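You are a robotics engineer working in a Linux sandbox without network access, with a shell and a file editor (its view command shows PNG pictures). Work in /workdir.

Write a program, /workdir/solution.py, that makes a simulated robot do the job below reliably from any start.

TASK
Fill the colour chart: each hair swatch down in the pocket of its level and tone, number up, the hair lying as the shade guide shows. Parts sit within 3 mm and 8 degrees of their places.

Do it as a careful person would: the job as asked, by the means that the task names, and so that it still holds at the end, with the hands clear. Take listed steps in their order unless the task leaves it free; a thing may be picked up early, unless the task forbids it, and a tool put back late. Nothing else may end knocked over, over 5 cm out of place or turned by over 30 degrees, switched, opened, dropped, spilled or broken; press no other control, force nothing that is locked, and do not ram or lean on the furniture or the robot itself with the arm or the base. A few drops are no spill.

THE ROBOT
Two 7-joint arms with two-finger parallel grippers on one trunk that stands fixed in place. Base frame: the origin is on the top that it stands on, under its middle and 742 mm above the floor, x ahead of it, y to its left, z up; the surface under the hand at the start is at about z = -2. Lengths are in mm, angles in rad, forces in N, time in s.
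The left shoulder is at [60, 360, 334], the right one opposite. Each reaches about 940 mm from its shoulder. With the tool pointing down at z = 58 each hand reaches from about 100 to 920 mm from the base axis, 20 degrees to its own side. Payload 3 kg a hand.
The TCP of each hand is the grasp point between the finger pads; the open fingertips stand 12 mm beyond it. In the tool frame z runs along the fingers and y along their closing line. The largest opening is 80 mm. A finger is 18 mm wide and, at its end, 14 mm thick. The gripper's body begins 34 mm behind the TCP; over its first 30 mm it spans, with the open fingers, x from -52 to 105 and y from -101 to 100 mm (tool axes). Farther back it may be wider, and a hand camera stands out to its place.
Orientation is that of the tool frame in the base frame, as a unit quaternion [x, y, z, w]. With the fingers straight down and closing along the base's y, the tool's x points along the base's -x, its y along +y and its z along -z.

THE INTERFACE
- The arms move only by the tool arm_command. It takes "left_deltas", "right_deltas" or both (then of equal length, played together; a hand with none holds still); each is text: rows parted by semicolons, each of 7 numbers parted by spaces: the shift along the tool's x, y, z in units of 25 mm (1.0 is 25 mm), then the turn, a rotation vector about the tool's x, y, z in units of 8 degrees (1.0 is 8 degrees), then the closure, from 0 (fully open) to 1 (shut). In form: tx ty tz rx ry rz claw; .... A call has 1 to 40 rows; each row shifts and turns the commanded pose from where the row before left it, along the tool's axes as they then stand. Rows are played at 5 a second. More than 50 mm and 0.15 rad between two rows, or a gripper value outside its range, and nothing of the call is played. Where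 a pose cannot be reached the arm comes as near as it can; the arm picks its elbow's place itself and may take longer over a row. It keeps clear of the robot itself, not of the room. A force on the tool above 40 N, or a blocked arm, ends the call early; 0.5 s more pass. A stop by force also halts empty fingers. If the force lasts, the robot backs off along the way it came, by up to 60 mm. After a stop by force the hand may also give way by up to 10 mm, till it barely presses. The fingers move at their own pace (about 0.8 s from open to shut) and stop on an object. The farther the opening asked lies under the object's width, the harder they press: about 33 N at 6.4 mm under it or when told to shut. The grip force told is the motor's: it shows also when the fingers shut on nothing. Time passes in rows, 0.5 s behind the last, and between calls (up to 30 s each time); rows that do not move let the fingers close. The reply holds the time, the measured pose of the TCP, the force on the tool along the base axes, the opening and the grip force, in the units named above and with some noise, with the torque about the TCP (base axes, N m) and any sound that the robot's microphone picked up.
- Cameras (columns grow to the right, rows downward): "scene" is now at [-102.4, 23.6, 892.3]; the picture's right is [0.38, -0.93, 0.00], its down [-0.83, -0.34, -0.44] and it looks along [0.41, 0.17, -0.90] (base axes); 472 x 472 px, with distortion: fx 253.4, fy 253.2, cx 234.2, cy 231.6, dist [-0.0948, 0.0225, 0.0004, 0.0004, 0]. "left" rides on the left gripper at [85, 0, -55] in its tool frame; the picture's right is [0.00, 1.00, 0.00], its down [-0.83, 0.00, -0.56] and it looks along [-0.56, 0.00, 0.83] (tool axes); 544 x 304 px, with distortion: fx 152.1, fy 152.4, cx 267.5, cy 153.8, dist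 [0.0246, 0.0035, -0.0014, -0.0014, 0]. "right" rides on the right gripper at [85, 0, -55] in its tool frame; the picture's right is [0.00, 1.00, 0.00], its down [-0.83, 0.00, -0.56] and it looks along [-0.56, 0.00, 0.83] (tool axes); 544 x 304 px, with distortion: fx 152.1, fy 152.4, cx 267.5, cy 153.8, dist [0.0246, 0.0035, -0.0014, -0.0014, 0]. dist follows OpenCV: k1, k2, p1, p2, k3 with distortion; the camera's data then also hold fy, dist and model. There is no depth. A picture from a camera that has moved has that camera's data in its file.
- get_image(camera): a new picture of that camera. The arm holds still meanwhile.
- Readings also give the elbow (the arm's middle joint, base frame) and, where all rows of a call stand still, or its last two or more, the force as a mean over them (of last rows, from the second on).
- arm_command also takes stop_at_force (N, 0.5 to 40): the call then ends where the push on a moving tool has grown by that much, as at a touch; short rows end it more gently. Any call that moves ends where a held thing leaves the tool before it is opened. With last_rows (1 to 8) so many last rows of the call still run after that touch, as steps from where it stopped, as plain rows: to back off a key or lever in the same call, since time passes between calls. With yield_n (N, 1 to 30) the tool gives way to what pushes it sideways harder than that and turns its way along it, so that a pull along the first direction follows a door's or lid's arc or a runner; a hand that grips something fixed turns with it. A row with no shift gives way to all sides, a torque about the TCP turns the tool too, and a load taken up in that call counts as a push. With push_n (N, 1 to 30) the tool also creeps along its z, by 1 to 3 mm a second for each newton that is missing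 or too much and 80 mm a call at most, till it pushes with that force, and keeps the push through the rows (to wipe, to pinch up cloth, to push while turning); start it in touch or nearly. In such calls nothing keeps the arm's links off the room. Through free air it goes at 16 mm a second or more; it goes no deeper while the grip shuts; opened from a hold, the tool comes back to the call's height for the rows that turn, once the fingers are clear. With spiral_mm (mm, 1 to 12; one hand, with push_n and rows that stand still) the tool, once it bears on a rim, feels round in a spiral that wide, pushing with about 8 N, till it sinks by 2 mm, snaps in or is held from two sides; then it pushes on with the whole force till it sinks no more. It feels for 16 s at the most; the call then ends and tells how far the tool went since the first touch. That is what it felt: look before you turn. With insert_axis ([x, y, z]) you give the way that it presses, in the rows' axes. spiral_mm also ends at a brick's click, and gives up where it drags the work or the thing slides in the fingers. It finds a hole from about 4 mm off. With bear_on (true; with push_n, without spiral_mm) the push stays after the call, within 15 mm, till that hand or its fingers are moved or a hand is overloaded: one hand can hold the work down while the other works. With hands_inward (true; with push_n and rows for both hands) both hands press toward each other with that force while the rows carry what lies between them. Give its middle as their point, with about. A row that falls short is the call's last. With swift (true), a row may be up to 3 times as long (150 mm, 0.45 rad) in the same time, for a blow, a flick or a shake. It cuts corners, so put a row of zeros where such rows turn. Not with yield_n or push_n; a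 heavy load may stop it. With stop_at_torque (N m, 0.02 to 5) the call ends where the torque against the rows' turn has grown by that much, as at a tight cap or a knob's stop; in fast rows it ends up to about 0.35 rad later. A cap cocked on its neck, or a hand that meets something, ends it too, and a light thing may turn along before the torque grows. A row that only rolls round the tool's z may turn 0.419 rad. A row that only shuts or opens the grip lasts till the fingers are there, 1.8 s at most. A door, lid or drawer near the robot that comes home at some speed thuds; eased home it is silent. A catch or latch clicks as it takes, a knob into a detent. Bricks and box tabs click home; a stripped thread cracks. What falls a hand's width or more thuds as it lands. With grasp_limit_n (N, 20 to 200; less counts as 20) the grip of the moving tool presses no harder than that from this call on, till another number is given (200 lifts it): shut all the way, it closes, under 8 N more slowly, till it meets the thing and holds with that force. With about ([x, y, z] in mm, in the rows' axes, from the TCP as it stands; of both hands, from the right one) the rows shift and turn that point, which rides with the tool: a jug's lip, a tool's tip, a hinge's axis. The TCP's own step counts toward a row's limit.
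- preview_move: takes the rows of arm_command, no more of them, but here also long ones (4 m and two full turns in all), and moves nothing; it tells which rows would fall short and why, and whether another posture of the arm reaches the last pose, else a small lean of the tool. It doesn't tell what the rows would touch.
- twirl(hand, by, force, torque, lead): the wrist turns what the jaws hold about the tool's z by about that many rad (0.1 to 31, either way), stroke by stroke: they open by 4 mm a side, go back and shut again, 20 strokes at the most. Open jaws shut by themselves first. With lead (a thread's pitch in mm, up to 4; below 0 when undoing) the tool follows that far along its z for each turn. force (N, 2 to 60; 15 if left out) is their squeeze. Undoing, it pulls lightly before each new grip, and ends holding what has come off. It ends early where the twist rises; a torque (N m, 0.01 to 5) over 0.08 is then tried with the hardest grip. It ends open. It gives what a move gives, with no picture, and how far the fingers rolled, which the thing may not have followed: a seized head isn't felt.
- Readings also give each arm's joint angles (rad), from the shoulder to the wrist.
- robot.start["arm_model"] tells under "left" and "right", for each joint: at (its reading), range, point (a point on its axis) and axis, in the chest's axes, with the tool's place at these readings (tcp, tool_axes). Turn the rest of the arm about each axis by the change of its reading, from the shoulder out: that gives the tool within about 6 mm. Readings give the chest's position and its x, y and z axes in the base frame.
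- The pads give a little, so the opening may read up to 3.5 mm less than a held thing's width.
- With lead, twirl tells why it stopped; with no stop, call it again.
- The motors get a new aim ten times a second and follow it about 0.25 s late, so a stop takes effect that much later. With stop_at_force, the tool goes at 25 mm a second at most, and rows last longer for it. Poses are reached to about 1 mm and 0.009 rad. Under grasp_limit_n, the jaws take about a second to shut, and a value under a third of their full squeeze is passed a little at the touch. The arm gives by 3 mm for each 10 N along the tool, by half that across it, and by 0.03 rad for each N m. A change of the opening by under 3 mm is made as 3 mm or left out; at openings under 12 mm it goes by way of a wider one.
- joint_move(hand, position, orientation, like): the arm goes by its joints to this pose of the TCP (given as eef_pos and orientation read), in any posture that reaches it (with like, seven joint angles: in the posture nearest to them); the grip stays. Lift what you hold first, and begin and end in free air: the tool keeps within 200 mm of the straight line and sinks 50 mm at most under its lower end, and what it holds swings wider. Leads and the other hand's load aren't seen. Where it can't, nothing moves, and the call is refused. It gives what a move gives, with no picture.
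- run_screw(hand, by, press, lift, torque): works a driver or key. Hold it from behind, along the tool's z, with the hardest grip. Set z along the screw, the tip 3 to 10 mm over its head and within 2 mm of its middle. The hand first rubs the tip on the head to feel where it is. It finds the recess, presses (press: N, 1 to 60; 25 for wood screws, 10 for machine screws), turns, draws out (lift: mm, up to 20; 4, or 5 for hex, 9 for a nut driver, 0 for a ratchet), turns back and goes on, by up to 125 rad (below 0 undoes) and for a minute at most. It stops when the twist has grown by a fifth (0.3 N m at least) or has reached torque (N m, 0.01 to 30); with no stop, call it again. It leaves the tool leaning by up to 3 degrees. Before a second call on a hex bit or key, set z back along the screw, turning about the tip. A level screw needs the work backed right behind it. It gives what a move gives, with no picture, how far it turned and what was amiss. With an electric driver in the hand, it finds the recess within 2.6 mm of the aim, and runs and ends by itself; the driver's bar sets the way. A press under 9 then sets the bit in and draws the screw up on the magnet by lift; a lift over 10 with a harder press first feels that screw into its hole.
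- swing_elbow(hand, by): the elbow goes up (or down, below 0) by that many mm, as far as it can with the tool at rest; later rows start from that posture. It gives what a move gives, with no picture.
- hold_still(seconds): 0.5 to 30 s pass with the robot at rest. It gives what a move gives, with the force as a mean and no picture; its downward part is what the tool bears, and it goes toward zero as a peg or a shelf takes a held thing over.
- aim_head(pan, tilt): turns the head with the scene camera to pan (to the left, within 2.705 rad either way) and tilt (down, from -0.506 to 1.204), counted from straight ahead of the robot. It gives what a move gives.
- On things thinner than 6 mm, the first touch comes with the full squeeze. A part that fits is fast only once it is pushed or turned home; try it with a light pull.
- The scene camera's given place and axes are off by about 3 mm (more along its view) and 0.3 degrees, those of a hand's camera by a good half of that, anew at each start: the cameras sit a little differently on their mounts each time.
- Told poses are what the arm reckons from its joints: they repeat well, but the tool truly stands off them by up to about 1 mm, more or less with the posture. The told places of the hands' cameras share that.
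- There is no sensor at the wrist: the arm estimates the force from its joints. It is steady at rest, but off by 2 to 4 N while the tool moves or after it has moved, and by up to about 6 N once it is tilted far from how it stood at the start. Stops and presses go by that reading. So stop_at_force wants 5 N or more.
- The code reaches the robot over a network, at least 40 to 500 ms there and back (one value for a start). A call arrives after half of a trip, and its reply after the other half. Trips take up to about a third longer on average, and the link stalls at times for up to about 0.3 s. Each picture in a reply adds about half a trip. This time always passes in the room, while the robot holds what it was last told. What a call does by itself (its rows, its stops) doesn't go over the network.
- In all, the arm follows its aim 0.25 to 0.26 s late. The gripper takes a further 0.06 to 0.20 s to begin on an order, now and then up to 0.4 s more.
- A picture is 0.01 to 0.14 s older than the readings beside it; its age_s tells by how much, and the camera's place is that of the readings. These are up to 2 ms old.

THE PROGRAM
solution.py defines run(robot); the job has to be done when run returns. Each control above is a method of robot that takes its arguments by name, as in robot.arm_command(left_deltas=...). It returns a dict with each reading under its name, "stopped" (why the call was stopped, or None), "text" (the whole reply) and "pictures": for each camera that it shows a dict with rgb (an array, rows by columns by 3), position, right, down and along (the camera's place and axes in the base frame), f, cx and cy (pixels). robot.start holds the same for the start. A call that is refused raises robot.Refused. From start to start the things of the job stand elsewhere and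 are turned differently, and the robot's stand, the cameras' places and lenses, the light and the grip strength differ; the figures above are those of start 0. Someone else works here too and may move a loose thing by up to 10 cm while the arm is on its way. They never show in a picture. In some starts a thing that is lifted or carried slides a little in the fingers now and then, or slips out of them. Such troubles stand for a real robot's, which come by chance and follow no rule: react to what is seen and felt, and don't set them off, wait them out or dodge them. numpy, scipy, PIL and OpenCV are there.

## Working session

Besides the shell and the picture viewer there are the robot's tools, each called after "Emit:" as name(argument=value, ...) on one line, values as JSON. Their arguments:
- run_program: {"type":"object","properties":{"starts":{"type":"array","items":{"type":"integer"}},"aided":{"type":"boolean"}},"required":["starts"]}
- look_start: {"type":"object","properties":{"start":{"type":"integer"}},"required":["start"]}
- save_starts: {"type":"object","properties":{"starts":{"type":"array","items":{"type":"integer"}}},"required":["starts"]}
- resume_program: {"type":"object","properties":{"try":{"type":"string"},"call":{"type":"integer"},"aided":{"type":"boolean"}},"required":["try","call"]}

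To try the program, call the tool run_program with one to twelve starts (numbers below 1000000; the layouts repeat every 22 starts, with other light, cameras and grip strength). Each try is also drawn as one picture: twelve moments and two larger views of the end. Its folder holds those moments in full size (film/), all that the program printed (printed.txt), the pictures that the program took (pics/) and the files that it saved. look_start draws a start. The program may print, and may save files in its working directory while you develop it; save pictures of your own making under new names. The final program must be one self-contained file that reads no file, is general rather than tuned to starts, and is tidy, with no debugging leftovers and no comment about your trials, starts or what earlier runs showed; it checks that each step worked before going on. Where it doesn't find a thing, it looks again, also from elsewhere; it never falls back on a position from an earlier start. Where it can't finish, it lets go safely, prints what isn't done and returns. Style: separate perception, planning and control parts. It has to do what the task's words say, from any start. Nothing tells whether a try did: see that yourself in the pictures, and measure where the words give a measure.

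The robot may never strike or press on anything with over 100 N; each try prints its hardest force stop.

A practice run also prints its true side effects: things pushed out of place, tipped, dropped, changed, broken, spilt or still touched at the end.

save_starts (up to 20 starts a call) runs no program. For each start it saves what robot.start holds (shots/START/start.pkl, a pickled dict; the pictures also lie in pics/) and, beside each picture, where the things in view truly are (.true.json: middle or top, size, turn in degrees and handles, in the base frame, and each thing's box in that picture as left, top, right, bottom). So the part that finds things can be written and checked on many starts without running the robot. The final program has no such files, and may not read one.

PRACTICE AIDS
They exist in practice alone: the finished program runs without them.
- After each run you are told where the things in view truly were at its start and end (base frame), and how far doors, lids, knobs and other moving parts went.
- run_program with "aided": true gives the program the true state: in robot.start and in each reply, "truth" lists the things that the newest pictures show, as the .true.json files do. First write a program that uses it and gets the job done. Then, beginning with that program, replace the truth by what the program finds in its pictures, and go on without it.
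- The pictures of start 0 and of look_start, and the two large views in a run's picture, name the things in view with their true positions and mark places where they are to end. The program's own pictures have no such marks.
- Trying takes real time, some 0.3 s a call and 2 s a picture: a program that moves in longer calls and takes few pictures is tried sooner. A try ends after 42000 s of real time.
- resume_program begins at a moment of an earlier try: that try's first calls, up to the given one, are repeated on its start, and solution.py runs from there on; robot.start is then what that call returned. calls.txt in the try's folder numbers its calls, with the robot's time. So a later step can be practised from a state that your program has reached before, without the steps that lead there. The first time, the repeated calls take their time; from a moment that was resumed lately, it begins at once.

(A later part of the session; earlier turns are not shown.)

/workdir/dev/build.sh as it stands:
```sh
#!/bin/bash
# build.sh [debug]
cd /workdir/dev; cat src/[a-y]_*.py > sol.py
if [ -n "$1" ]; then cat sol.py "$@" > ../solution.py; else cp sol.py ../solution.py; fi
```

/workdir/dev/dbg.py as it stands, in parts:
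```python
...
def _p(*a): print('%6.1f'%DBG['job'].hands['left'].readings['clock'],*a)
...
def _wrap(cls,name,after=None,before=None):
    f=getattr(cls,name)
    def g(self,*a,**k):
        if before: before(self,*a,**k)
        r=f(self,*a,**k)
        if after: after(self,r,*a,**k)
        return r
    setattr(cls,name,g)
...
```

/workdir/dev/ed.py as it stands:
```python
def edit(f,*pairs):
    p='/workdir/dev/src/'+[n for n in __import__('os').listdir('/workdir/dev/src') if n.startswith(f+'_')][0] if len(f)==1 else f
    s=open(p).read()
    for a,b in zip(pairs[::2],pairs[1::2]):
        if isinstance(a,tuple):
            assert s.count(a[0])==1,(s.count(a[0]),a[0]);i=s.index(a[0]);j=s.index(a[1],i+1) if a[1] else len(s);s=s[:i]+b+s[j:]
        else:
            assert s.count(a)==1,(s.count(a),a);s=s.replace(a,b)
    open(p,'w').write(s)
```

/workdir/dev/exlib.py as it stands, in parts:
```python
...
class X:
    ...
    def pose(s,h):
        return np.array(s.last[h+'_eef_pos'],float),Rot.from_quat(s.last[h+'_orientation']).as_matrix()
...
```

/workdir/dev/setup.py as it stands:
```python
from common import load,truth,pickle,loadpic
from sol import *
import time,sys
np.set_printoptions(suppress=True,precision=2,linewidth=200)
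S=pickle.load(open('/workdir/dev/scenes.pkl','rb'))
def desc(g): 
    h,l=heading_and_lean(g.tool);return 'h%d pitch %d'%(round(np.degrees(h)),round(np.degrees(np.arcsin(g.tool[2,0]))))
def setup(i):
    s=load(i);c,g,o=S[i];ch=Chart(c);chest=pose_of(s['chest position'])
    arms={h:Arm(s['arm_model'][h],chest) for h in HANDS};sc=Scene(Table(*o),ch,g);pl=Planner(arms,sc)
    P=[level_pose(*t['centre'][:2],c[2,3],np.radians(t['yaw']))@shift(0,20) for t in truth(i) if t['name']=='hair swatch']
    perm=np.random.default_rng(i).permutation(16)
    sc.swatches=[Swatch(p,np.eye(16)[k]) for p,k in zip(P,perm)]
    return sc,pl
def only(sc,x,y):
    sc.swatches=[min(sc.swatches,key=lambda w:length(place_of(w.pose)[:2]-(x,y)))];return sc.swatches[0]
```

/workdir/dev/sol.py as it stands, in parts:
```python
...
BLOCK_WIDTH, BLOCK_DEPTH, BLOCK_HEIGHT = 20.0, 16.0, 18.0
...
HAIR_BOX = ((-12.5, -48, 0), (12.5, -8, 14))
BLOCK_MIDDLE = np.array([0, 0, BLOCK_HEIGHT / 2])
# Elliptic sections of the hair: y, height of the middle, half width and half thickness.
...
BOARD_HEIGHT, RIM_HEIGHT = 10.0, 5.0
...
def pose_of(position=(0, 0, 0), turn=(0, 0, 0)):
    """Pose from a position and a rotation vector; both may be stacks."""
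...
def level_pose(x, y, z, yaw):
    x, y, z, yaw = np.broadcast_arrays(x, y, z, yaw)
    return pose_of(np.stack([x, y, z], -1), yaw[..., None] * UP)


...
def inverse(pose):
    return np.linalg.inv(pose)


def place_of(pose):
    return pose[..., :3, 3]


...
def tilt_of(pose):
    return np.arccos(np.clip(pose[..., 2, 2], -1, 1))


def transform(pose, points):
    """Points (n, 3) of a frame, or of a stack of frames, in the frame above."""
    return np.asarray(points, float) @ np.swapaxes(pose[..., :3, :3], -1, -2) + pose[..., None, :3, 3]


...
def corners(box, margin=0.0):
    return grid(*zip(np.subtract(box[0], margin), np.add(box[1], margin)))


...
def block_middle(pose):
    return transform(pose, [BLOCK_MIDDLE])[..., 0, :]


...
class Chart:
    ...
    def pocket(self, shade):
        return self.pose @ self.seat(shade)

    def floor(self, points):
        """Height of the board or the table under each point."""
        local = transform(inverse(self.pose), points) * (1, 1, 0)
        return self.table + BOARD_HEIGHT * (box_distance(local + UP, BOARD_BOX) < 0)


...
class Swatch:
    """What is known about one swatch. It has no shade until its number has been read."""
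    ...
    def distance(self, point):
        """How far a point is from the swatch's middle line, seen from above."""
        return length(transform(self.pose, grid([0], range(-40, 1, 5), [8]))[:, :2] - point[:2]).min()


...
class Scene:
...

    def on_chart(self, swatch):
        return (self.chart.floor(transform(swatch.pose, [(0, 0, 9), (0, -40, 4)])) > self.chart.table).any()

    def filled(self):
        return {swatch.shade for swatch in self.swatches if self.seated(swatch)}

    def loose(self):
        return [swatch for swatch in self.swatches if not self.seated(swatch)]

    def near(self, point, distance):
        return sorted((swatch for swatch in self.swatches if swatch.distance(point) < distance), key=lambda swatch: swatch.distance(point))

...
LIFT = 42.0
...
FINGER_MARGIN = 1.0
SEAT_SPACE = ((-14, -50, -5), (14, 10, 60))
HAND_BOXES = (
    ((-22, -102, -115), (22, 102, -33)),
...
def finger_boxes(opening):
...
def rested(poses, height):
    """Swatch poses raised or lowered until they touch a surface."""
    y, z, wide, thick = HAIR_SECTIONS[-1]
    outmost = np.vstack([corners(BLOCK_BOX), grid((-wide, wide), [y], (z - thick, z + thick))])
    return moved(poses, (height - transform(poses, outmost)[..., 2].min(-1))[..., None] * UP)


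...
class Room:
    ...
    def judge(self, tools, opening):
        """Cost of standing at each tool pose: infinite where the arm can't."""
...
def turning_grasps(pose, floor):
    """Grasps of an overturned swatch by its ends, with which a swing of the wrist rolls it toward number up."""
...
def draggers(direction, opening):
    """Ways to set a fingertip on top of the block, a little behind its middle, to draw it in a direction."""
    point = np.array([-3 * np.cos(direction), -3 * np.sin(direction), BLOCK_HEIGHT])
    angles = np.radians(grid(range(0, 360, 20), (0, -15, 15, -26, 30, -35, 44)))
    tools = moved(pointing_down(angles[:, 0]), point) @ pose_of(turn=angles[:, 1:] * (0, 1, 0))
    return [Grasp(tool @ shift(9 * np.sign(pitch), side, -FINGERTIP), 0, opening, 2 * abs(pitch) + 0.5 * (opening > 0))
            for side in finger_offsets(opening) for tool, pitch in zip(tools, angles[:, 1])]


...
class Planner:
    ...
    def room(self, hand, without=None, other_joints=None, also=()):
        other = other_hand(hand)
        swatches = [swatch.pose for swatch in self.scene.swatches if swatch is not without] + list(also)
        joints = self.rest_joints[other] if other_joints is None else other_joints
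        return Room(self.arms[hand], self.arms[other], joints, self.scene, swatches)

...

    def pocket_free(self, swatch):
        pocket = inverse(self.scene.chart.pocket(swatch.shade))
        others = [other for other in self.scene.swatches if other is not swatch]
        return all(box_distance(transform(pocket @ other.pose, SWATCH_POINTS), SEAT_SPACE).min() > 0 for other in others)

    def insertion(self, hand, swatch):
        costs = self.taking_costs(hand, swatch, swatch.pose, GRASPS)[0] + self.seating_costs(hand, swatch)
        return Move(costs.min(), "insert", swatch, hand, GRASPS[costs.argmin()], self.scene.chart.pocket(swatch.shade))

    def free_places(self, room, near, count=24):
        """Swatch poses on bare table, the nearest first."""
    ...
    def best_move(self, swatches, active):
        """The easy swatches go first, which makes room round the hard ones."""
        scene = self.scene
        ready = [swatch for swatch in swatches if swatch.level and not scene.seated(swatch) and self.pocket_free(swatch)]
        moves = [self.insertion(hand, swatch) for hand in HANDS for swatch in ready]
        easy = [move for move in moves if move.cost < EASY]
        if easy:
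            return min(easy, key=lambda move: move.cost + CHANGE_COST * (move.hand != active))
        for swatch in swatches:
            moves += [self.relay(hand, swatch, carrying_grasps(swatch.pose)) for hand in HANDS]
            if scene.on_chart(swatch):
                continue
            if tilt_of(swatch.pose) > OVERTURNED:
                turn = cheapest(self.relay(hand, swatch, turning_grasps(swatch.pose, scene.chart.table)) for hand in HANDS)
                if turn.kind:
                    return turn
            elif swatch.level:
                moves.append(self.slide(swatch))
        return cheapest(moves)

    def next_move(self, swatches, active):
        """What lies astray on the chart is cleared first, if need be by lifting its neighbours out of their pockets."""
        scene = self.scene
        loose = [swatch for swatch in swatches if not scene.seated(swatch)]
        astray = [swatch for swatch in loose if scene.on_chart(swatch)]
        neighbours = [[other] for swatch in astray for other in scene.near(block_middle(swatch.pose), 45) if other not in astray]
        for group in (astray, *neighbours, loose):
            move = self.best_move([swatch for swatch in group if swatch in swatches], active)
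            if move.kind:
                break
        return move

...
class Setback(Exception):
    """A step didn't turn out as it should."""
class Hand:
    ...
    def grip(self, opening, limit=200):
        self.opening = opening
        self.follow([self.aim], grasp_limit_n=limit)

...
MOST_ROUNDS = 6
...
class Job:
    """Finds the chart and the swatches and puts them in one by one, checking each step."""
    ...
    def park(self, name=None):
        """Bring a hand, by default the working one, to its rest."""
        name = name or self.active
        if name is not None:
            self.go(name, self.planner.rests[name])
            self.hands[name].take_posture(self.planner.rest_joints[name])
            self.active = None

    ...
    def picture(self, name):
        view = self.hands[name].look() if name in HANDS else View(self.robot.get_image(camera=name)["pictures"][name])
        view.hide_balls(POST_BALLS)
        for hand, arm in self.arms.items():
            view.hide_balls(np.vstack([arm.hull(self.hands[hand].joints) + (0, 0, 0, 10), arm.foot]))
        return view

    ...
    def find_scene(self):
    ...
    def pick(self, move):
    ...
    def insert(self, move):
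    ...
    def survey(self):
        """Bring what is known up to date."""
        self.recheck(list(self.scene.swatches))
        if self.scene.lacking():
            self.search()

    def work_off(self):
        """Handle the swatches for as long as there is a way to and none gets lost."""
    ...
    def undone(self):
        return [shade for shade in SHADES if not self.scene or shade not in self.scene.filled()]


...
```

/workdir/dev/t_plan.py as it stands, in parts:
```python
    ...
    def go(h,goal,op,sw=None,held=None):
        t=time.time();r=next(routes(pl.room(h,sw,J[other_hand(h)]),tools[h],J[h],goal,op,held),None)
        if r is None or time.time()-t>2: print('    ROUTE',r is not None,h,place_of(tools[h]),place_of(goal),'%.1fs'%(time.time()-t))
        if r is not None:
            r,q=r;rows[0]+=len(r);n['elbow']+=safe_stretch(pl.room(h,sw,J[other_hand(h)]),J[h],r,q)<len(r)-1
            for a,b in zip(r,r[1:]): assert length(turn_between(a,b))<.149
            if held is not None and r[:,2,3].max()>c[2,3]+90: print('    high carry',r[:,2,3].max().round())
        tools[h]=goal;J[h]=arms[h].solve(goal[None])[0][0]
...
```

```bash
cd /workdir/dev; cat footfit.py | head -40; sed -n 1,40p ex8.py
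```

```text
from setup import *
import re
D=[]
for st in (16,4):
    log,s=pickle.load(open(f'../runs/014_start{st}/probe.pkl','rb'))
    arms={h:Arm(s['arm_model'][h],pose_of(s['chest position'])) for h in HANDS}
    for name,c,a,hd,pitch,z,aim,q,qo,rows,n0,t in log:
        m=re.search(r'short: row ([\d, ]+)\(',t)
        bad=[int(x)-1 for x in m.group(1).split(',')] if m else []
        why=re.findall(r'\(row \d+: ([^;]*);',t)
        k=bad[0] if bad else None
        D.append(dict(name=name,c=c,a=a,hd=hd,pitch=pitch,z=z,rows=rows,n0=n0,k=k,why=why,J=arms[name].track(q,np.repeat(rows,2,0))[1::2],arm=arms[name],other=arms[other_hand(name)],qo=qo))
if __name__=='__main__':
  for d in D:
    c=np.array(d['c']);k=d['k'];T=d['rows'][-1 if k is None else k];arm=d['arm']
    own=length(arm.shoulder[:2]-c)<5
    balls=POST_BALLS if not c.any() else (arm if own else d['other']).foot
    loc=transform(inverse(T),balls[:,:3]);g=[(box_distance(loc,b)-balls[:,3]).min() for b in HAND_BOXES]+[min((box_distance(loc,b)-balls[:,3]).min() for b in finger_boxes(80))]
    B=arm.balls(d['J'][-1 if k is None else k]);w=arm.links>=4
    g+=[(length(B[w,None]-balls[:,:3])-balls[:,3]-arm.radii[w,None]).min()]
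    d['g']=np.array(g);d['own']=own
  for key in ('other','own','post'):
    E=[d for d in D if ('post' if not any(d['c']) else 'own' if d['own'] else 'other')==key]
    print(key,len(E),'early',sum(d['k'] is not None and d['k']<=d['n0'] for d in E),'never',sum(d['k'] is None for d in E))
    for part in range(6):
        F=[d for d in E if d['g'].argmin()==part and (d['k'] is None or d['k']>d['n0'])]
        print(' part',part,' '.join('(%d %d %d z%d:%s%d)'%(np.degrees(d['a'])*(-1 if d['c'][1]>0 else 1),d['hd'],d['pitch'],d['z'],'<' if d['k'] is None else '' if 'body' in str(d['why']) else '?',d['g'].min()) for d in sorted(F,key=lambda d:d['g'].min())))


import re,pickle,time
def run(robot):
    np.set_printoptions(suppress=True,precision=2,linewidth=200)
    job=Job(robot);job.take_in(next(job.overviews()))
    for h in HANDS: job.park(h)
    seed=int(abs(robot.start['pictures']['scene']['position'][0])*1000)%1000
    rng=np.random.default_rng(seed);log=[];t0=time.time()
    for name,c,angs,d0 in (('right',(60,360),(10,-30,-60,-90),235),('left',(60,-360),(0,45,80),235),('left',(60,360),(-30,-70),300),('right',(0,0),(-90,-60,-30,0),200)):
      hand=job.hands[name];arm=job.arms[name];room=job.planner.room(name)
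      for a in np.radians(angs)+rng.uniform(-.1,.1):
        u=np.array([np.cos(a),np.sin(a),0]);p=np.array([*c,0])+d0*u
        for hd0 in (0,120,-120):
            T=moved(pointing_down(a+np.radians(hd0)),p+70*UP);hand.opening=80
            try:
                if np.isinf(room.judge(T[None],80)[0]): continue
                job.go(name,T);hand.take_posture(arm.solve(T[None])[0][0])
            except Setback: continue
            for k in range(9 if hd0==0 else 5):
                hd=hd0+rng.uniform(-60,60);pitch=rng.uniform(-30,5) if hd0==0 else rng.uniform(-5,50);z=rng.choice([12,25,40,70])
                low=moved(pointing_down(a+np.radians(hd))@pose_of(turn=(0,np.radians(pitch),0)),p+z*UP)
                line=np.array([moved(low,-d*u) for d in np.arange(0,d0-30,2.)])
                hs=room.box_slack(line,HAND_BOXES,np.vstack([room.robot,room.own_foot]),190)
                if hs[0]<0: continue
                i=np.argmax(hs<0) if (hs<0).any() else len(line)-1;fine=line[max(i-20,0):i+12]
                rows=np.vstack([straight_line(hand.aim,low,200)[::-3][::-1][-6:],fine])
                t=robot.preview_move(**hand.deltas(rows))['text']
                log.append((name,c,a,hd,pitch,z,hand.aim,hand.joints,job.hands[other_hand(name)].joints,rows,len(rows)-len(fine),t))
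    job.park();print(len(log),time.time()-t0)
    pickle.dump((log,dict(robot.start,pictures=None)),open('probe.pkl','wb'))
```

```bash
cd /workdir/dev; cat > /tmp/ff.py <<'EOF'
import sys;sys.path.insert(0,'/workdir/dev')
exec(open('/workdir/dev/footfit.py').read().split("  for key in")[0])
for d in sorted([d for d in D if any(d['c']) and (d['k'] is None or d['k']>d['n0'])],key=lambda d:d['g'][4]-d['g'][[0,1,2,3,5]].min())[:10]: print(d['own'],'%d %d z%d'%(d['hd'],d['pitch'],d['z']),d['k'] is None,d['g'].round())
EOF
python /tmp/ff.py
```

```text
False 136 41 z12 False [23. 13. 38. 82. 12. 85.]
False -135 39 z40 False [29. 20. 46. 91. 22. 57.]
False 37 -19 z40 False [ 20. 129.  89.  18.  23.  49.]
False 34 -18 z40 False [ 25. 133.  91.  19.  27.  29.]
False 25 -27 z70 False [ 35. 133.  94.  18.  27.  61.]
False 34 -17 z40 False [ 26. 135.  92.  20.  29.  51.]
False 30 -21 z70 False [ 29. 133.  91.  17.  26.  55.]
False -152 47 z40 False [45. 10. 40. 86. 21. 72.]
False 31 -18 z40 False [ 28. 133.  90.  16.  28.  50.]
False 19 -28 z40 False [ 39. 134.  94.  18.  29.  67.]
```

```bash
cd /workdir/dev; cat > /tmp/e8.py <<'EOF'
import sys; sys.path.insert(0,'/workdir/dev')
from ed import edit
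edit('c','-26, 30, -35, 44)','-26, 30, -35, 44, 52)',
('    def pocket_free(','    def insertion('),'''    def pocket_free(self, swatch):
        """Whether no other swatch lies astray on the chart at or beside this one's pocket."""
        seated = Swatch(self.scene.chart.pocket(swatch.shade))
        others = [transform(other.pose, [BLOCK_MIDDLE, (0, -40, 4)]) for other in self.scene.astray() if other is not swatch]
        return all(seated.distance(block) > NEIGHBOURHOOD and seated.distance(hair) > 28 for block, hair in others)

''','SEAT_SPACE = ((-14, -50, -5), (14, 10, 60))\n','NEIGHBOURHOOD = 45.0\n',
'''        loose = [swatch for swatch in swatches if not scene.seated(swatch)]
        astray = [swatch for swatch in loose if scene.on_chart(swatch)]
''','''        astray = scene.astray()
''','block_middle(swatch.pose), 45)','block_middle(swatch.pose), NEIGHBOURHOOD)','(astray, *neighbours, loose)','(astray, *neighbours, scene.loose())',
'if scene.on_chart(swatch):','if swatch in scene.astray():')
edit('b',('    def on_chart(','    def filled('),'',
'    def near(self','''    def astray(self):
        """The loose swatches that lie on the chart, wholly or in part."""
        raised = [swatch for swatch in self.loose() if not swatch.level or swatch.pose[2, 3] > self.chart.table + BOARD_HEIGHT / 2]
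        return [swatch for swatch in raised if self.chart.floor(transform(swatch.pose, corners(SWATCH_BOX))).max() > self.chart.table]

    def near(self''')
edit('a','BLOCK_MIDDLE =','SWATCH_BOX = ((-10, -46, 0), (10, 8, BLOCK_HEIGHT))\nBLOCK_MIDDLE =')
EOF
python /tmp/e8.py; ./build.sh dbg.py
cat > t_turn.py <<'EOF'
from setup import *
sc,pl=setup(4);sc.swatches=sc.swatches[:0];z=sc.chart.table
P0=pl.free_places(pl.room('left'),place_of(sc.chart.pose))[40]
for name,R in (('side',pose_of(turn=(0,np.pi/2,0))@pose_of(turn=(0,0,-.05))),('side2',pose_of(turn=(0,-np.pi/2,0))),('upside',pose_of(turn=(.36,0,0))@pose_of(turn=(0,np.pi,0))),('end',pose_of(turn=(-np.pi/2,0,0))),('tilt',pose_of(turn=(.2,.4,0)))):
    sw=Swatch(rested(P0@R,z));sc.swatches=[sw];t=time.time();m=pl.next_move(sc.swatches,None)
    print(name,len(turning_grasps(sw.pose,z)),m.kind,m.hand,'%.1f'%m.cost,'%.1fs'%(time.time()-t))
    if m.kind:
        f=lambda P:transform(P@m.grasp.tool,np.vstack([corners(b) for b in finger_boxes(60)]))[:,2].min()-z
        print('   turn',np.degrees(m.grasp.turn).round(),'w',round(m.grasp.width),'tilt',np.degrees(tilt_of(sw.pose)).round(),np.degrees(tilt_of(m.target)).round(),'tips %.1f %.1f'%(f(sw.pose),f(m.target)),place_of(m.target)-place_of(sw.pose),'in tool',transform(inverse(m.grasp.tool),[(0,-48,3),(0,8,9)]).round().tolist())
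EOF
python t_turn.py
```

```text
side 2 None None inf 0.0s
side2 2 relay left 4.8 1.9s
   turn 71.0 w 56 tilt 90.0 19.0 tips 4.0 2.2 [-77.04   2.25  -6.04] in tool [[-3.0, -28.0, 9.0], [3.0, 28.0, 6.0]]
upside 4 relay left 5.7 0.9s
   turn 71.0 w 57 tilt 159.0 108.0 tips 0.3 7.7 [-32.12 -38.85   1.16] in tool [[4.0, -29.0, 15.0], [-3.0, 25.0, 2.0]]
end 1 None None inf 0.0s
tilt 0 None None inf 0.0s
```

```bash
cd /workdir/dev; sed -i 's/^P0=.*/O=pl.room("left").open_ground();P0=level_pose(*O[length(O-(400,300,0)).argmin()],0.7)/' t_turn.py; python t_turn.py
```

```text
side 2 relay left 4.3 1.2s
   turn 71.0 w 57 tilt 90.0 19.0 tips 4.0 2.9 [ 42.91 -20.99  -4.01] in tool [[-3.0, 28.0, 9.0], [4.0, -28.0, 8.0]]
side2 2 relay right 4.6 1.6s
   turn 71.0 w 56 tilt 90.0 19.0 tips 4.0 2.2 [ -95.41 -101.49   -6.04] in tool [[-3.0, -28.0, 9.0], [3.0, 28.0, 6.0]]
upside 4 relay right 5.3 1.9s
   turn 71.0 w 57 tilt 159.0 108.0 tips 0.3 7.7 [48.97 18.88  1.16] in tool [[4.0, -29.0, 15.0], [-3.0, 25.0, 2.0]]
end 1 None None inf 0.0s
tilt 0 relay right 2.0 0.8s
   turn 0.0 w 20 tilt 26.0 26.0 tips 17.6 20.6 [-18.38   4.67   3.  ] in tool [[46.0, 2.0, 25.0], [-8.0, -0.0, 8.0]]
```

```bash
cd /workdir/dev; cat >> t_turn.py <<'EOF'
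for name,R in (('side',pose_of(turn=(0,np.pi/2,0))),('end',pose_of(turn=(-np.pi/2,0,0)))):
  out=[]
  for yaw in range(8):
    sw=Swatch(rested(P0@level_pose(0,0,0,yaw*np.pi/4)@R,z));sc.swatches=[sw];m=pl.next_move(sc.swatches,None);out.append('%s:%.1f:%s'%(m.hand,m.cost,m.kind and int(np.degrees(tilt_of(m.target)))))
  print(name,out)
EOF
python t_turn.py | tail -2
cat > ex10.py <<'EOF'


def true_list(job,name):
    job.picture(name);return [t for t in DBG['truth'] if t['name']=='hair swatch']
def _run(robot):
    job=Job(robot);job.find_scene();key=round(robot.start['pictures']['scene']['position'][0],1)
    rng=np.random.default_rng(int(abs(key)*10));sc,pl=job.scene,job.planner;job.survey();n=[0,0];pick=job.pick
    def bad_pick(m):
        pick(m);n[0]+=m.kind=='insert'
        if m.kind!='insert' or n[0]<4 or n[1]>=8 or rng.random()<.5: return
        n[1]+=1;hand=job.hands[m.hand];room=pl.room(m.hand)
        for _ in range(400):
            x=rng.uniform(-90,90) if n[1]%3 else rng.choice([-1,1])*rng.uniform(100,260)
            roll=rng.choice([0,.45,-.45])
            P=sc.chart.pose@level_pose(x,rng.uniform(-120,110),LIFT+12*(roll!=0),rng.normal(0,.8));T=P@inverse(job.held)@pose_of(turn=rng.normal(0,.12,3)+(roll,0,0))
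            if np.isfinite(room.judge(T[None],20)[0]): break
        job.go(m.hand,T);hand.grip(26);hand.grip(0)
        T=true_list(job,m.hand);_p('DROP',[(t['centre'],t['yaw'],t['tilt']) for t in T if t['tilt']>2])
        raise Setback('dropped on purpose')
    job.pick=bad_pick
    for _ in range(MOST_ROUNDS):
        if job.undone(): job.work_off();job.survey()
    job.park();print('Not in',job.undone())
EOF
cat >> dbg.py <<'EOF'
_wrap(Job,'trace',lambda s,r,*a:[_p('   TRUE',[(t['centre'],t['yaw'],t['tilt']) for t in T]) for T in [[t for t in DBG['truth'] if t['name']=='hair swatch' and t['tilt']>2]] if T])
EOF
./build.sh dbg.py ex10.py
export OMP_NUM_THREADS=1; nohup python t_plan.py 14 20 1 2 3 4 5 6 7 8 10 11 12 13 17 18 19 21 > /tmp/p1 2>&1 &
```

```text
side ['left:4.4:19', 'left:4.8:19', 'left:6.1:19', 'right:4.7:19', 'right:4.6:19', 'left:4.4:19', 'left:4.1:19', 'left:4.2:18']
end ['None:inf:None', 'right:4.4:18', 'left:4.6:18', 'left:4.3:18', 'left:4.0:19', 'left:3.8:19', 'left:4.0:18', 'left:4.4:18']
```

Emit:
run_program(starts=[3,12,2,4], aided=true)

```text
start 3: the program ran to its end; ended at 6473 s after 2784 calls; force stops 6, the hardest at 40 N; side effects: none; picture: runs/016_start3/film.png
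truly, at the start (base frame, mm): hair swatch middle [249.0, -299.0, 4.0], turned -73.0 degrees; hair swatch middle [519.0, -182.0, 4.0], turned 148.0 degrees; hair swatch middle [294.0, 261.0, 4.0], turned -15.0 degrees; hair swatch middle [405.0, -241.0, 4.0], turned -160.0 degrees; hair swatch middle [164.0, 143.0, 4.0], turned -10.0 degrees; hair swatch middle [415.0, -377.0, 4.0], turned 8.0 degrees; hair swatch middle [412.0, 222.0, 4.0], turned 109.0 degrees; hair swatch middle [235.0, 166.0, 4.0], turned 177.0 degrees; hair swatch middle [386.0, 337.0, 4.0], turned -112.0 degrees; hair swatch middle [491.0, -298.0, 4.0], turned -70.0 degrees; hair swatch middle [116.0, 224.0, 4.0], turned -172.0 degrees; hair swatch middle [310.0, -229.0, 4.0], turned 26.0 degrees; hair swatch middle [484.0, 256.0, 4.0], turned 108.0 degrees; hair swatch middle [328.0, -423.0, 4.0], turned -29.0 degrees; hair swatch middle [258.0, 373.0, 4.0], turned -23.0 degrees; shade guide middle [670.0, 15.0, 128.0], turned -84.0 degrees
truly, at the end (base frame, mm): hair swatch middle [331.0, -281.0, 4.0], turned 180.0 degrees; hair swatch middle [521.0, -177.0, 4.0], turned 135.0 degrees; hair swatch middle [467.0, -46.0, 14.0], turned -83.0 degrees; hair swatch middle [472.0, -92.0, 14.0], turned -83.0 degrees; hair swatch middle [388.0, 34.0, 16.0], turned -80.0 degrees; hair swatch middle [340.0, -360.0, 4.0], turned 45.0 degrees; hair swatch middle [398.0, -54.0, 14.0], turned -84.0 degrees; hair swatch middle [238.0, -1.0, 16.0], turned -89.0 degrees; hair swatch middle [319.0, 29.0, 14.0], turned -83.0 degrees; hair swatch middle [397.0, 171.0, 4.0], turned 135.0 degrees; hair swatch middle [381.0, 5.0, 17.0], turned -81.0 degrees; hair swatch middle [335.0, -108.0, 14.0],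 turned -84.0 degrees; hair swatch middle [202.0, -216.0, 4.0], turned -90.0 degrees; hair swatch middle [255.0, -25.0, 14.0], turned -83.0 degrees; hair swatch middle [291.0, -229.0, -1.0], turned 111.0 degrees; hair swatch middle [266.0, -116.0, 14.0], turned -83.0 degrees
(0.98/1.2/0.8) 1.3s
6415.3 #2752 look [399.   8.  18.] 0 
6419.2    read 8.1(0.98/1.1/0.8) 8.3(0.98/1.1/0.7) 8.4(0.99/1.8/2.8) 6.6(0.99/1.1/1.2) 4.3(0.99/2.2/7.3) 4.4(0.99/1.9/7.7) 1.7s
6419.2 #2755 look [258.  -1.  16.] 0 
6424.1    read 8.3(0.98/0.9/0.8) 10.3(0.99/1.7/2.2) 6.6(0.99/1.5/1.9) 4.4(0.97/1.9/6.3) 8.4(0.99/1.7/3.0) 1.6s
6424.1 #2758 look [383. 157.   4.] 0 
6429.0    read 6.4(0.99/1.8/2.8) 0.8s
6429.0 #2761 look [ 507. -191.    4.] 0 
6434.3    read 6.1(0.99/1.8/2.9) 0.7s
6434.3 #2764 look [ 222. -216.    3.] 0 
6439.2    read 4.6(0.99/1.8/5.3) 10.6(0.99/1.4/2.8) 10.4(0.98/0.9/0.5) 1.3s
6439.2 #2767 look [ 330. -300.    3.] 0 
6443.4    read 6.3(0.99/1.5/2.0) 4.1(0.99/1.8/5.7) 1.2s
6443.4 #2770 look [ 308. -222.    5.] 75.0 
6447.3    read 4.1(0.99/1.0/1.3) 10.4(0.99/1.6/3.5) 1.1s
6447.3 #2773 look [ 308. -222.    5.] 75.0 1
6453.1    read 4.1(0.99/1.8/5.9) 0.8s
6453.1 #2776 look [ 308. -222.    5.] 75.0 2
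6459.1    read 10.4(0.98/2.1/5.4) 0.8s
6459.1 #2779 look [ 308. -222.    5.] 75.0 3
6464.3    read 4.6(0.98/1.0/1.2) 0.4s
6464.3    SHAPE [ 305.  -222.9   13.7] 108.9 tilt 159
Not in ['4.1', '6.1', '4.3', '6.3', '10.3', '6.4', '8.4', '4.6', '8.6']
cpu 2213 pics 609
....................................................................................................................................................................................................................................................................................................................................................................................................................................................................................................................................................................................................................................................................................................................................................................................................................................................................................................................................................................................................................................................................................................................................................................................................................................................................................................................................................

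start 12: the program ran to its end; ended at 2741 s after 1574 calls; force stops 0; side effects: none; picture: runs/016_start12/film.png
truly, at the start (base frame, mm): hair swatch middle [302.0, 21.0, 8.0], turned -76.0 degrees; hair swatch middle [268.0, -58.0, 8.0], turned 21.0 degrees; hair swatch middle [263.0, -162.0, 8.0], turned 147.0 degrees; hair swatch middle [398.0, 522.0, 8.0], turned 160.0 degrees; hair swatch middle [456.0, -60.0, 8.0], turned -51.0 degrees; hair swatch middle [341.0, -204.0, 8.0], turned 8.0 degrees; hair swatch middle [559.0, 553.0, 8.0], turned 57.0 degrees; hair swatch middle [494.0, 506.0, 8.0], turned -157.0 degrees; hair swatch middle [341.0, 406.0, 8.0], turned -79.0 degrees; hair swatch middle [389.0, -30.0, 8.0], turned -166.0 degrees; hair swatch middle [507.0, -126.0, 8.0], turned 13.0 degrees; hair swatch middle [443.0, 451.0, 8.0], turned -166.0 degrees; hair swatch middle [478.0, 37.0, 8.0], turned 89.0 degrees; hair swatch middle [268.0, 456.0, 8.0], turned -176.0 degrees; shade guide middle [679.0, 239.0, 132.0], turned -84.0 degrees
truly, at the end (base frame, mm): hair swatch middle [451.0, 272.0, 18.0], turned -84.0 degrees; hair swatch middle [456.0, 225.0, 18.0], turned -84.0 degrees; hair swatch middle [461.0, 180.0, 18.0], turned -84.0 degrees; hair swatch middle [465.0, 134.0, 18.0], turned -84.0 degrees; hair swatch middle [383.0, 265.0, 18.0], turned -84.0 degrees; hair swatch middle [388.0, 218.0, 18.0], turned -84.0 degrees; hair swatch middle [393.0, 173.0, 18.0], turned -84.0 degrees; hair swatch middle [397.0, 127.0, 18.0], turned -85.0 degrees; hair swatch middle [314.0, 258.0, 18.0], turned -84.0 degrees; hair swatch middle [320.0, 212.0, 18.0], turned -84.0 degrees; hair swatch middle [324.0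, 166.0, 18.0], turned -84.0 degrees; hair swatch middle [328.0, 120.0, 18.0], turned -84.0 degrees; hair swatch middle [246.0, 250.0, 18.0], turned -83.0 degrees; hair swatch middle [250.0, 205.0, 18.0], turned -85.0 degrees; hair swatch middle [256.0, 158.0, 18.0], turned -82.0 degrees; hair swatch middle [260.0, 113.0, 18.0], turned -84.0 degrees
(0.98/1.6/2.0) 1.8s
2681.2    read 8.1(0.98/1.6/2.1) 0.5s
2693.0    read 8.1(0.98/1.6/2.0) 0.4s
2693.0 #1540 look [162. 620.   8.] 0 
2695.3    read 8.1(0.99/2.2/4.1) 1.3s
2695.3 #1543 INSERT 8.1 left cost 2.1 [146.2 596.2  -1.3] -28.7 h-90 p20 
2698.5    read 8.1(0.98/1.8/2.7) 1.0s
2700.9    read 8.1(0.98/1.5/1.6) 0.7s
2706.2    grip 19.4
2713.1    held [-0.02 -0.47  0.27] [-0.89 -0.05  0.46] [0.96] [0.96] 
2713.1    pocket [ 0.61 -0.72 -0.43]
2718.1    seat True [-0.39 -0.23 -0.33] F [-3.3  2.1 11.4] 19.4
2720.9    read 8.1(0.98/1.6/1.6) 0.5s
2720.9 #1560 look [471. 273.  18.] 0 
2724.2    read 6.1(0.99/1.8/3.0) 8.1(0.98/1.6/2.2) 4.1(0.99/2.0/7.0) 10.1(0.99/1.4/2.2) 3.2s
2724.2 #1563 look [275. 161.  18.] 0 
2728.6    read 8.4(0.97/1.5/1.7) 6.4(0.98/1.5/1.6) 4.3(0.98/1.2/2.1) 4.4(0.99/1.5/4.1) 10.4(0.98/1.5/2.6) 6.6(0.99/2.0/3.3) 8.6(0.98/2.0/3.2) 4.6(0.99/1.9/6.5) 10.6(0.98/1.9/3.7) 4.6s
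2728.6 #1566 look [417. 129.  18.] 0 
2733.2    read 4.1(0.98/1.1/1.5) 6.1(0.97/1.1/0.8) 8.1(0.98/1.2/0.8) 10.1(0.97/1.2/0.7) 8.3(0.98/1.9/3.4) 10.3(0.98/2.0/4.2) 6.3(0.99/1.8/2.9) 4.3(0.98/1.7/5.1) 3.3s
2739.3    posture left [367.6 391.7 493.5] 0.182 -> -0.002 0.0 
Not in []
cpu 758 pics 364
....................................................................................................................................................................................................................................................................................................................................................................................................................................................................................................................................................................................................................................................................................................................................................................................................................................................................................................................................................................................................................................................................................................................................................................................................................................................................................................................................................

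start 2: the program ran to its end; ended at 4509 s after 2252 calls; force stops 2, the hardest at 40 N; side effects: none; picture: runs/016_start2/film.png
truly, at the start (base frame, mm): hair swatch middle [295.0, -269.0, 4.0], turned 77.0 degrees; hair swatch middle [112.0, -211.0, 4.0], turned -12.0 degrees; hair swatch middle [356.0, 333.0, 4.0], turned 78.0 degrees; hair swatch middle [430.0, -184.0, 4.0], turned -148.0 degrees; hair swatch middle [517.0, 187.0, 4.0], turned -98.0 degrees; hair swatch middle [171.0, -126.0, 4.0], turned -59.0 degrees; hair swatch middle [508.0, -171.0, 4.0], turned 114.0 degrees; hair swatch middle [218.0, 177.0, 4.0], turned -32.0 degrees; hair swatch middle [588.0, 199.0, 4.0], turned -171.0 degrees; hair swatch middle [366.0, 224.0, 4.0], turned -31.0 degrees; hair swatch middle [507.0, -280.0, 4.0], turned 145.0 degrees; hair swatch middle [503.0, 410.0, 4.0], turned -178.0 degrees; hair swatch middle [341.0, -204.0, 4.0], turned 106.0 degrees; hair swatch middle [521.0, 335.0, 4.0], turned 66.0 degrees; hair swatch middle [385.0, -355.0, 4.0], turned 138.0 degrees; hair swatch middle [346.0, 420.0, 4.0], turned 83.0 degrees
truly, at the end (base frame, mm): hair swatch middle [506.0, 53.0, 14.0], turned -100.0 degrees; hair swatch middle [497.0, 8.0, 14.0], turned -100.0 degrees; hair swatch middle [307.0, -143.0, 0.0], turned -45.0 degrees; hair swatch middle [482.0, -82.0, 14.0], turned -99.0 degrees; hair swatch middle [438.0, 66.0, 14.0], turned -102.0 degrees; hair swatch middle [276.0, -33.0, 18.0], turned -77.0 degrees; hair swatch middle [422.0, -25.0, 14.0], turned -100.0 degrees; hair swatch middle [414.0, -71.0, 14.0], turned -99.0 degrees; hair swatch middle [369.0, 77.0, 14.0], turned -100.0 degrees; hair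 swatch middle [424.0, -166.0, 4.0], turned 0.0 degrees; hair swatch middle [375.0, 250.0, 4.0], turned 135.0 degrees; hair swatch middle [319.0, 20.0, 17.0], turned -129.0 degrees; hair swatch middle [302.0, 89.0, 14.0], turned -100.0 degrees; hair swatch middle [515.0, 347.0, 4.0], turned 90.0 degrees; hair swatch middle [286.0, -1.0, 14.0], turned -100.0 degrees; hair swatch middle [169.0, -175.0, 0.0], turned 102.0 degrees
 1.4s
4450.2 #2219 look [ 187. -171.    6.] 75.0 
4456.4    read  1.0s
4456.4 #2222 look [ 187. -171.    6.] 75.0 1
4461.0    read  1.0s
4461.0 #2225 look [ 187. -171.    6.] 75.0 2
4466.4    read  1.7s
4466.4 #2228 look [ 187. -171.    6.] 75.0 3
4471.8    read  0.8s
4471.8    SHAPE [ 184.5 -171.5   15. ] 104.7 tilt 159
4471.8 #2231 look [ 295. -155.    6.] 75.0 
4477.4    read 8.6(0.97/1.7/1.8) 10.4(0.95/1.3/1.7) 1.2s
4477.4 #2234 look [ 295. -155.    6.] 75.0 1
4482.4    read 6.4(0.97/1.5/1.4) 10.3(0.98/2.2/4.8) 1.8s
4482.4 #2237 look [ 295. -155.    6.] 75.0 2
4488.9    read  0.6s
4488.9 #2240 look [ 295. -155.    6.] 75.0 3
4493.1    read 8.6(0.91/0.9/0.1) 1.0s
4493.1    SHAPE [ 297.  -153.2   14.9] -33.2 tilt 160
4493.1    posture left [254.9 -45.7  88. ] -0.496 -> -0.251 -0.25 
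4497.2    posture left [254.9 -45.7  88. ] -0.251 -> 0.005 0.0 
4501.9    posture left [335.9 269.8 380.8] -0.333 -> -0.143 -0.17 
4503.2    posture left [335.9 269.8 380.8] -0.143 -> 0.002 -0.0 
4506.2    posture left [369.  391.2 494.4] -0.222 -> -0.12 -0.11 
4507.3    posture left [369.  391.2 494.4] -0.12 -> -0.005 0.0 
Not in ['8.1', '6.3', '6.4', '8.4', '10.4', '6.6', '10.6']
cpu 1580 pics 495
....................................................................................................................................................................................................................................................................................................................................................................................................................................................................................................................................................................................................................................................................................................................................................................................................................................................................................................................................................................................................................................................................................................................................................................................................................................................................................................................................................

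start 4: the program ran to its end; ended at 3028 s after 1660 calls; force stops 0; side effects: none; picture: runs/016_start4/film.png
truly, at the start (base frame, mm): hair swatch middle [519.0, -273.0, 4.0], turned 116.0 degrees; hair swatch middle [444.0, -196.0, 4.0], turned -47.0 degrees; hair swatch middle [401.0, 339.0, 4.0], turned 28.0 degrees; hair swatch middle [339.0, -255.0, 4.0], turned -1.0 degrees; hair swatch middle [439.0, 241.0, 4.0], turned 58.0 degrees; hair swatch middle [415.0, -291.0, 4.0], turned 32.0 degrees; hair swatch middle [145.0, -14.0, 4.0], turned 63.0 degrees; hair swatch middle [169.0, 113.0, 4.0], turned 19.0 degrees; hair swatch middle [260.0, 292.0, 4.0], turned -52.0 degrees; hair swatch middle [552.0, 148.0, 4.0], turned 84.0 degrees; hair swatch middle [151.0, -93.0, 4.0], turned -55.0 degrees; hair swatch middle [524.0, 234.0, 4.0], turned -66.0 degrees; hair swatch middle [235.0, -221.0, 4.0], turned 145.0 degrees; hair swatch middle [254.0, 168.0, 4.0], turned -128.0 degrees; hair swatch middle [297.0, -416.0, 4.0], turned -166.0 degrees; hair swatch middle [588.0, 299.0, 4.0], turned 72.0 degrees
truly, at the end (base frame, mm): hair swatch middle [431.0, -190.0, -1.0], turned 134.0 degrees; hair swatch middle [482.0, -4.0, 14.0], turned -92.0 degrees; hair swatch middle [481.0, -50.0, 14.0], turned -92.0 degrees; hair swatch middle [479.0, -96.0, 14.0], turned -91.0 degrees; hair swatch middle [414.0, 44.0, 14.0], turned -92.0 degrees; hair swatch middle [412.0, -2.0, 14.0], turned -91.0 degrees; hair swatch middle [412.0, -48.0, 14.0], turned -91.0 degrees; hair swatch middle [410.0, -94.0, 14.0], turned -91.0 degrees; hair swatch middle [131.0, 99.0, -1.0], turned 89.0 degrees; hair swatch middle [343.0, 0.0, 14.0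], turned -92.0 degrees; hair swatch middle [343.0, -47.0, 14.0], turned -91.0 degrees; hair swatch middle [467.0, -227.0, 6.0], turned 88.0 degrees; hair swatch middle [275.0, 47.0, 14.0], turned -91.0 degrees; hair swatch middle [307.0, 225.0, -1.0], turned 51.0 degrees; hair swatch middle [273.0, -45.0, 14.0], turned -91.0 degrees; hair swatch middle [272.0, -91.0, 14.0], turned -91.0 degrees
 0.01 0.0 
2976.1    read  0.6s
2976.1 #1627 look [151.  98.   5.] 75.0 3
2979.8    read 8.6(0.98/0.9/0.5) 1.0s
2979.8    SHAPE [147.6  97.8  14.2] 93.7 tilt 160
2979.8 #1630 look [322. 213.   5.] 75.0 
2984.9    read  0.7s
2984.9 #1633 look [322. 213.   5.] 75.0 1
2988.9    read  0.4s
2988.9 #1636 look [322. 213.   5.] 75.0 2
2993.5    read  0.2s
2993.5 #1639 look [322. 213.   5.] 75.0 3
2997.0    read 4.6(0.99/1.6/4.3) 1.1s
2997.0    SHAPE [319.9 215.4  13.3] 35.0 tilt 162
2997.0 #1642 look [ 467. -208.    5.] 75.0 
3003.0    read 8.1(0.97/1.2/0.9) 10.1(0.98/1.3/1.5) 1.3s
3003.0 #1645 look [ 467. -208.    5.] 75.0 1
3007.7    read  0.2s
3007.7 #1648 look [ 467. -208.    5.] 75.0 2
3012.1    read 8.1(0.99/1.9/3.5) 10.1(0.99/1.8/3.1) 1.3s
3012.1 #1651 look [ 467. -208.    5.] 75.0 3
3016.4    read  0.9s
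3016.4    SHAPE [ 476.6 -207.7    4.5] 1.8 tilt 91
3016.4    posture right [ 426.5 -316.7   88.9] -0.785 -> -0.525 -0.52 
3020.5    posture right [ 426.5 -316.7   88.9] -0.525 -> -0.386 -0.26 
3021.7    posture right [ 426.5 -316.7   88.9] -0.386 -> 0.007 0.0 
3026.4    posture right [ 367.9 -392.8  494. ] -0.133 -> -0.01 -0.0 
Not in ['4.1', '4.4', '10.4', '6.6']
cpu 941 pics 414
....................................................................................................................................................................................................................................................................................................................................................................................................................................................................................................................................................................................................................................................................................................................................................................................................................................................................................................................................................................................................................................................................................................................................................................................................................................................................................................................................................
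```

```bash
cd /workdir/dev; cat > ev.sh <<'EOF'
#!/bin/bash
# ev.sh run start [from] [lines]
grep -E 'RELAY|PUSH|DRAG|DROP|SHAPE|Setback|SEARCH|TRUE|passed its|left the tool|blocked|Error|seat False|grip' /workdir/runs/$(printf %03d $1)_start$2/printed.txt | grep -v 'grip 19\.[0-6]\|on purpose' | sed 's/^ *[0-9.]* *//; s/stopped in row//; s/; the command[^[]*/ /; s/\.0\([], ,)]\)/\1/g; s/  */ /g; s/\[ /[/g; s/an overturned swatch/OV/; s/Setback: /!/; s/\([0-9][0-9]\)\.[0-9] /\1 /g' | cut -c1-150 | tail -n +${3:-1} | head -${4:-60}
EOF
chmod +x ev.sh; ./ev.sh 16 4 1 75
```

```text
SEARCH 16
grip 0.0
DROP [([367, -35, 15], -112, 3)]
grip 0.0
DROP [([415, -22, 12], 74, 154)]
SHAPE [431 -22 25.7] 1.4 tilt 153
#159 RELAY None right cost 3.5 [431 -22 25.7] 1.4 tilt 153 h170 p-20 op32 turn0 [443 -173 21. ] 55 tilt 153
SHAPE [442 -179 14.5] 138 tilt 158
TRUE [([431, -189, -1], 134, 159)]
TRUE [([431, -189, -1], 134, 159)]
grip 0.0
DROP [([431, -189, -1], 134, 159)]
grip 0.0
DROP [([431, -189, -1], 134, 159)]
TRUE [([431, -189, -1], 134, 159)]
grip 0.0
DROP [([431, -189, -1], 134, 159), ([255, -47, 9], 158, 159)]
SHAPE [261 -32 24.7] 167 tilt 158
#287 RELAY None right cost 3.7 [261 -32 24.7] 167 tilt 158 h81 p-22 op32 turn0 [177 100. 19.1] 98 tilt 158
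SHAPE [177. 100 14.1] 96 tilt 161
TRUE [([431, -189, -1], 134, 159), ([161, 101, -1], 90, 159)]
grip 18.9
grip 0.0
DROP [([431, -189, -1], 134, 159), ([161, 101, -1], 90, 159), ([467, -227, 6], 88, 90)]
SHAPE [476 -208 5.2] 0.5 tilt 93
grip 0.0
DROP [([431, -189, -1], 134, 159), ([161, 101, -1], 90, 159), ([467, -227, 6], 88, 90), ([478, 40, 9], -6, 159)]
SHAPE None
SHAPE [441 -177. 14.1] 105 tilt 162
SHAPE [177 101 14.6] 94 tilt 161
SHAPE [476 -208 4.9] 1.7 tilt 92
SEARCH 1
SHAPE None
SHAPE None
SHAPE [476 23 24.5] 6.7 tilt 160
#490 RELAY None left cost 3.6 [476 23 24.5] 6.7 tilt 160 h78 p-20 op32 turn0 [454 160 17.9] 56 tilt 160
SHAPE [454 161 13.9] 59 tilt 161
TRUE [([431, -189, -1], 134, 159), ([161, 101, -1], 90, 159), ([467, -227, 6], 88, 90), ([444, 172, -1], 45, 159)]
grip 0.0
DROP [([431, -189, -1], 134, 159), ([161, 101, -1], 90, 159), ([467, -227, 6], 88, 90), ([288, -30, 17], -69, 20), ([444, 172, -1], 45, 159)]
#536 RELAY 4.6 left cost 2.3 [307 -23 7.1] -68 tilt 21 h-90 p1 op32 turn0 [261 -166 1.7] 44 tilt 21
TRUE [([431, -189, -1], 134, 159), ([161, 101, -1], 90, 159), ([467, -227, 6], 88, 90), ([444, 172, -1], 45, 159)]
TRUE [([431, -189, -1], 134, 159), ([161, 101, -1], 90, 159), ([467, -227, 6], 88, 90), ([444, 172, -1], 45, 159)]
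TRUE [([431, -189, -1], 134, 159), ([161, 101, -1], 90, 159), ([467, -227, 6], 88, 90), ([444, 172, -1], 45, 159)]
TRUE [([431, -189, -1], 134, 159), ([161, 101, -1], 90, 159), ([467, -227, 6], 88, 90), ([444, 172, -1], 45, 159)]
TRUE [([431, -189, -1], 134, 159), ([161, 101, -1], 90, 159), ([467, -227, 6], 88, 90), ([444, 172, -1], 45, 159)]
TRUE [([431, -189, -1], 134, 159), ([161, 101, -1], 90, 159), ([467, -227, 6], 88, 90), ([444, 172, -1], 45, 159)]
#660 RELAY None right cost 5.3 [177 101 14.6] 94 tilt 161 h-112 p26 op68 turn71 [235 198 15.6] 36 tilt 107
grip 57.4
STOP #670 2 (right hand): the held thing left the tool [162.4, 104.3, 28.5] [0, -0.9, -0.9] 43.8
!OV has slipped.
SHAPE None
SHAPE [170 99 14. ] 85 tilt 158
TRUE [([431, -189, -1], 134, 159), ([154, 100, -1], 88, 159), ([467, -227, 6], 88, 90), ([444, 172, -1], 45, 159)]
SHAPE [170. 98 14.7] 90 tilt 158
#723 RELAY None right cost 5.3 [454 161 13.9] 59 tilt 161 h-114 p28 op69 turn71 [494 271 15.7] -143 tilt 106
grip 17.1
!the fingers missed OV.
SHAPE [435 172 13.8] 44 tilt 160
#741 RELAY None right cost 7.4 [170. 98 14.7] 90 tilt 158 h-103 p25 op68 turn71 [235 198. 16.4] 35 tilt 107
STOP #745 1 (right hand): the held thing left the tool [159, 104.4, 14.4] [3, -3.5, 6.9] 43.0
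grip 43.0
!the fingers missed OV.
SHAPE [163 96 14.4] 83 tilt 156
#759 RELAY None left cost 5.6 [435 172 13.8] 44 tilt 160 h-107 p25 op68 turn71 [424 221 15.9] -53 tilt 108
STOP #770 1 (left hand): the held thing left the tool [429.8, 184.3, 15] [3, -4.7, 4.4] 40.2
grip 40.2
!the fingers missed OV.
SHAPE [429 180 13.3] 61 tilt 162
#784 RELAY None right cost 8.9 [163 96 14.4] 83 tilt 156 h-97 p25 op68 turn71 [235 198. 16.8] 34 tilt 107
grip 37.1
!the fingers missed OV.
SHAPE [147 97 14.6] 103 tilt 160
#807 RELAY None right cost 5.5 [429 180 13.3] 61 tilt 162 h-117 p28 op69 turn71 [385 245 15.4] 127 tilt 106
STOP #811 1 (right hand): the held thing left the tool [422.4, 195.6, 15.9] [0.4, 0.8, 0.3] 26.9
```

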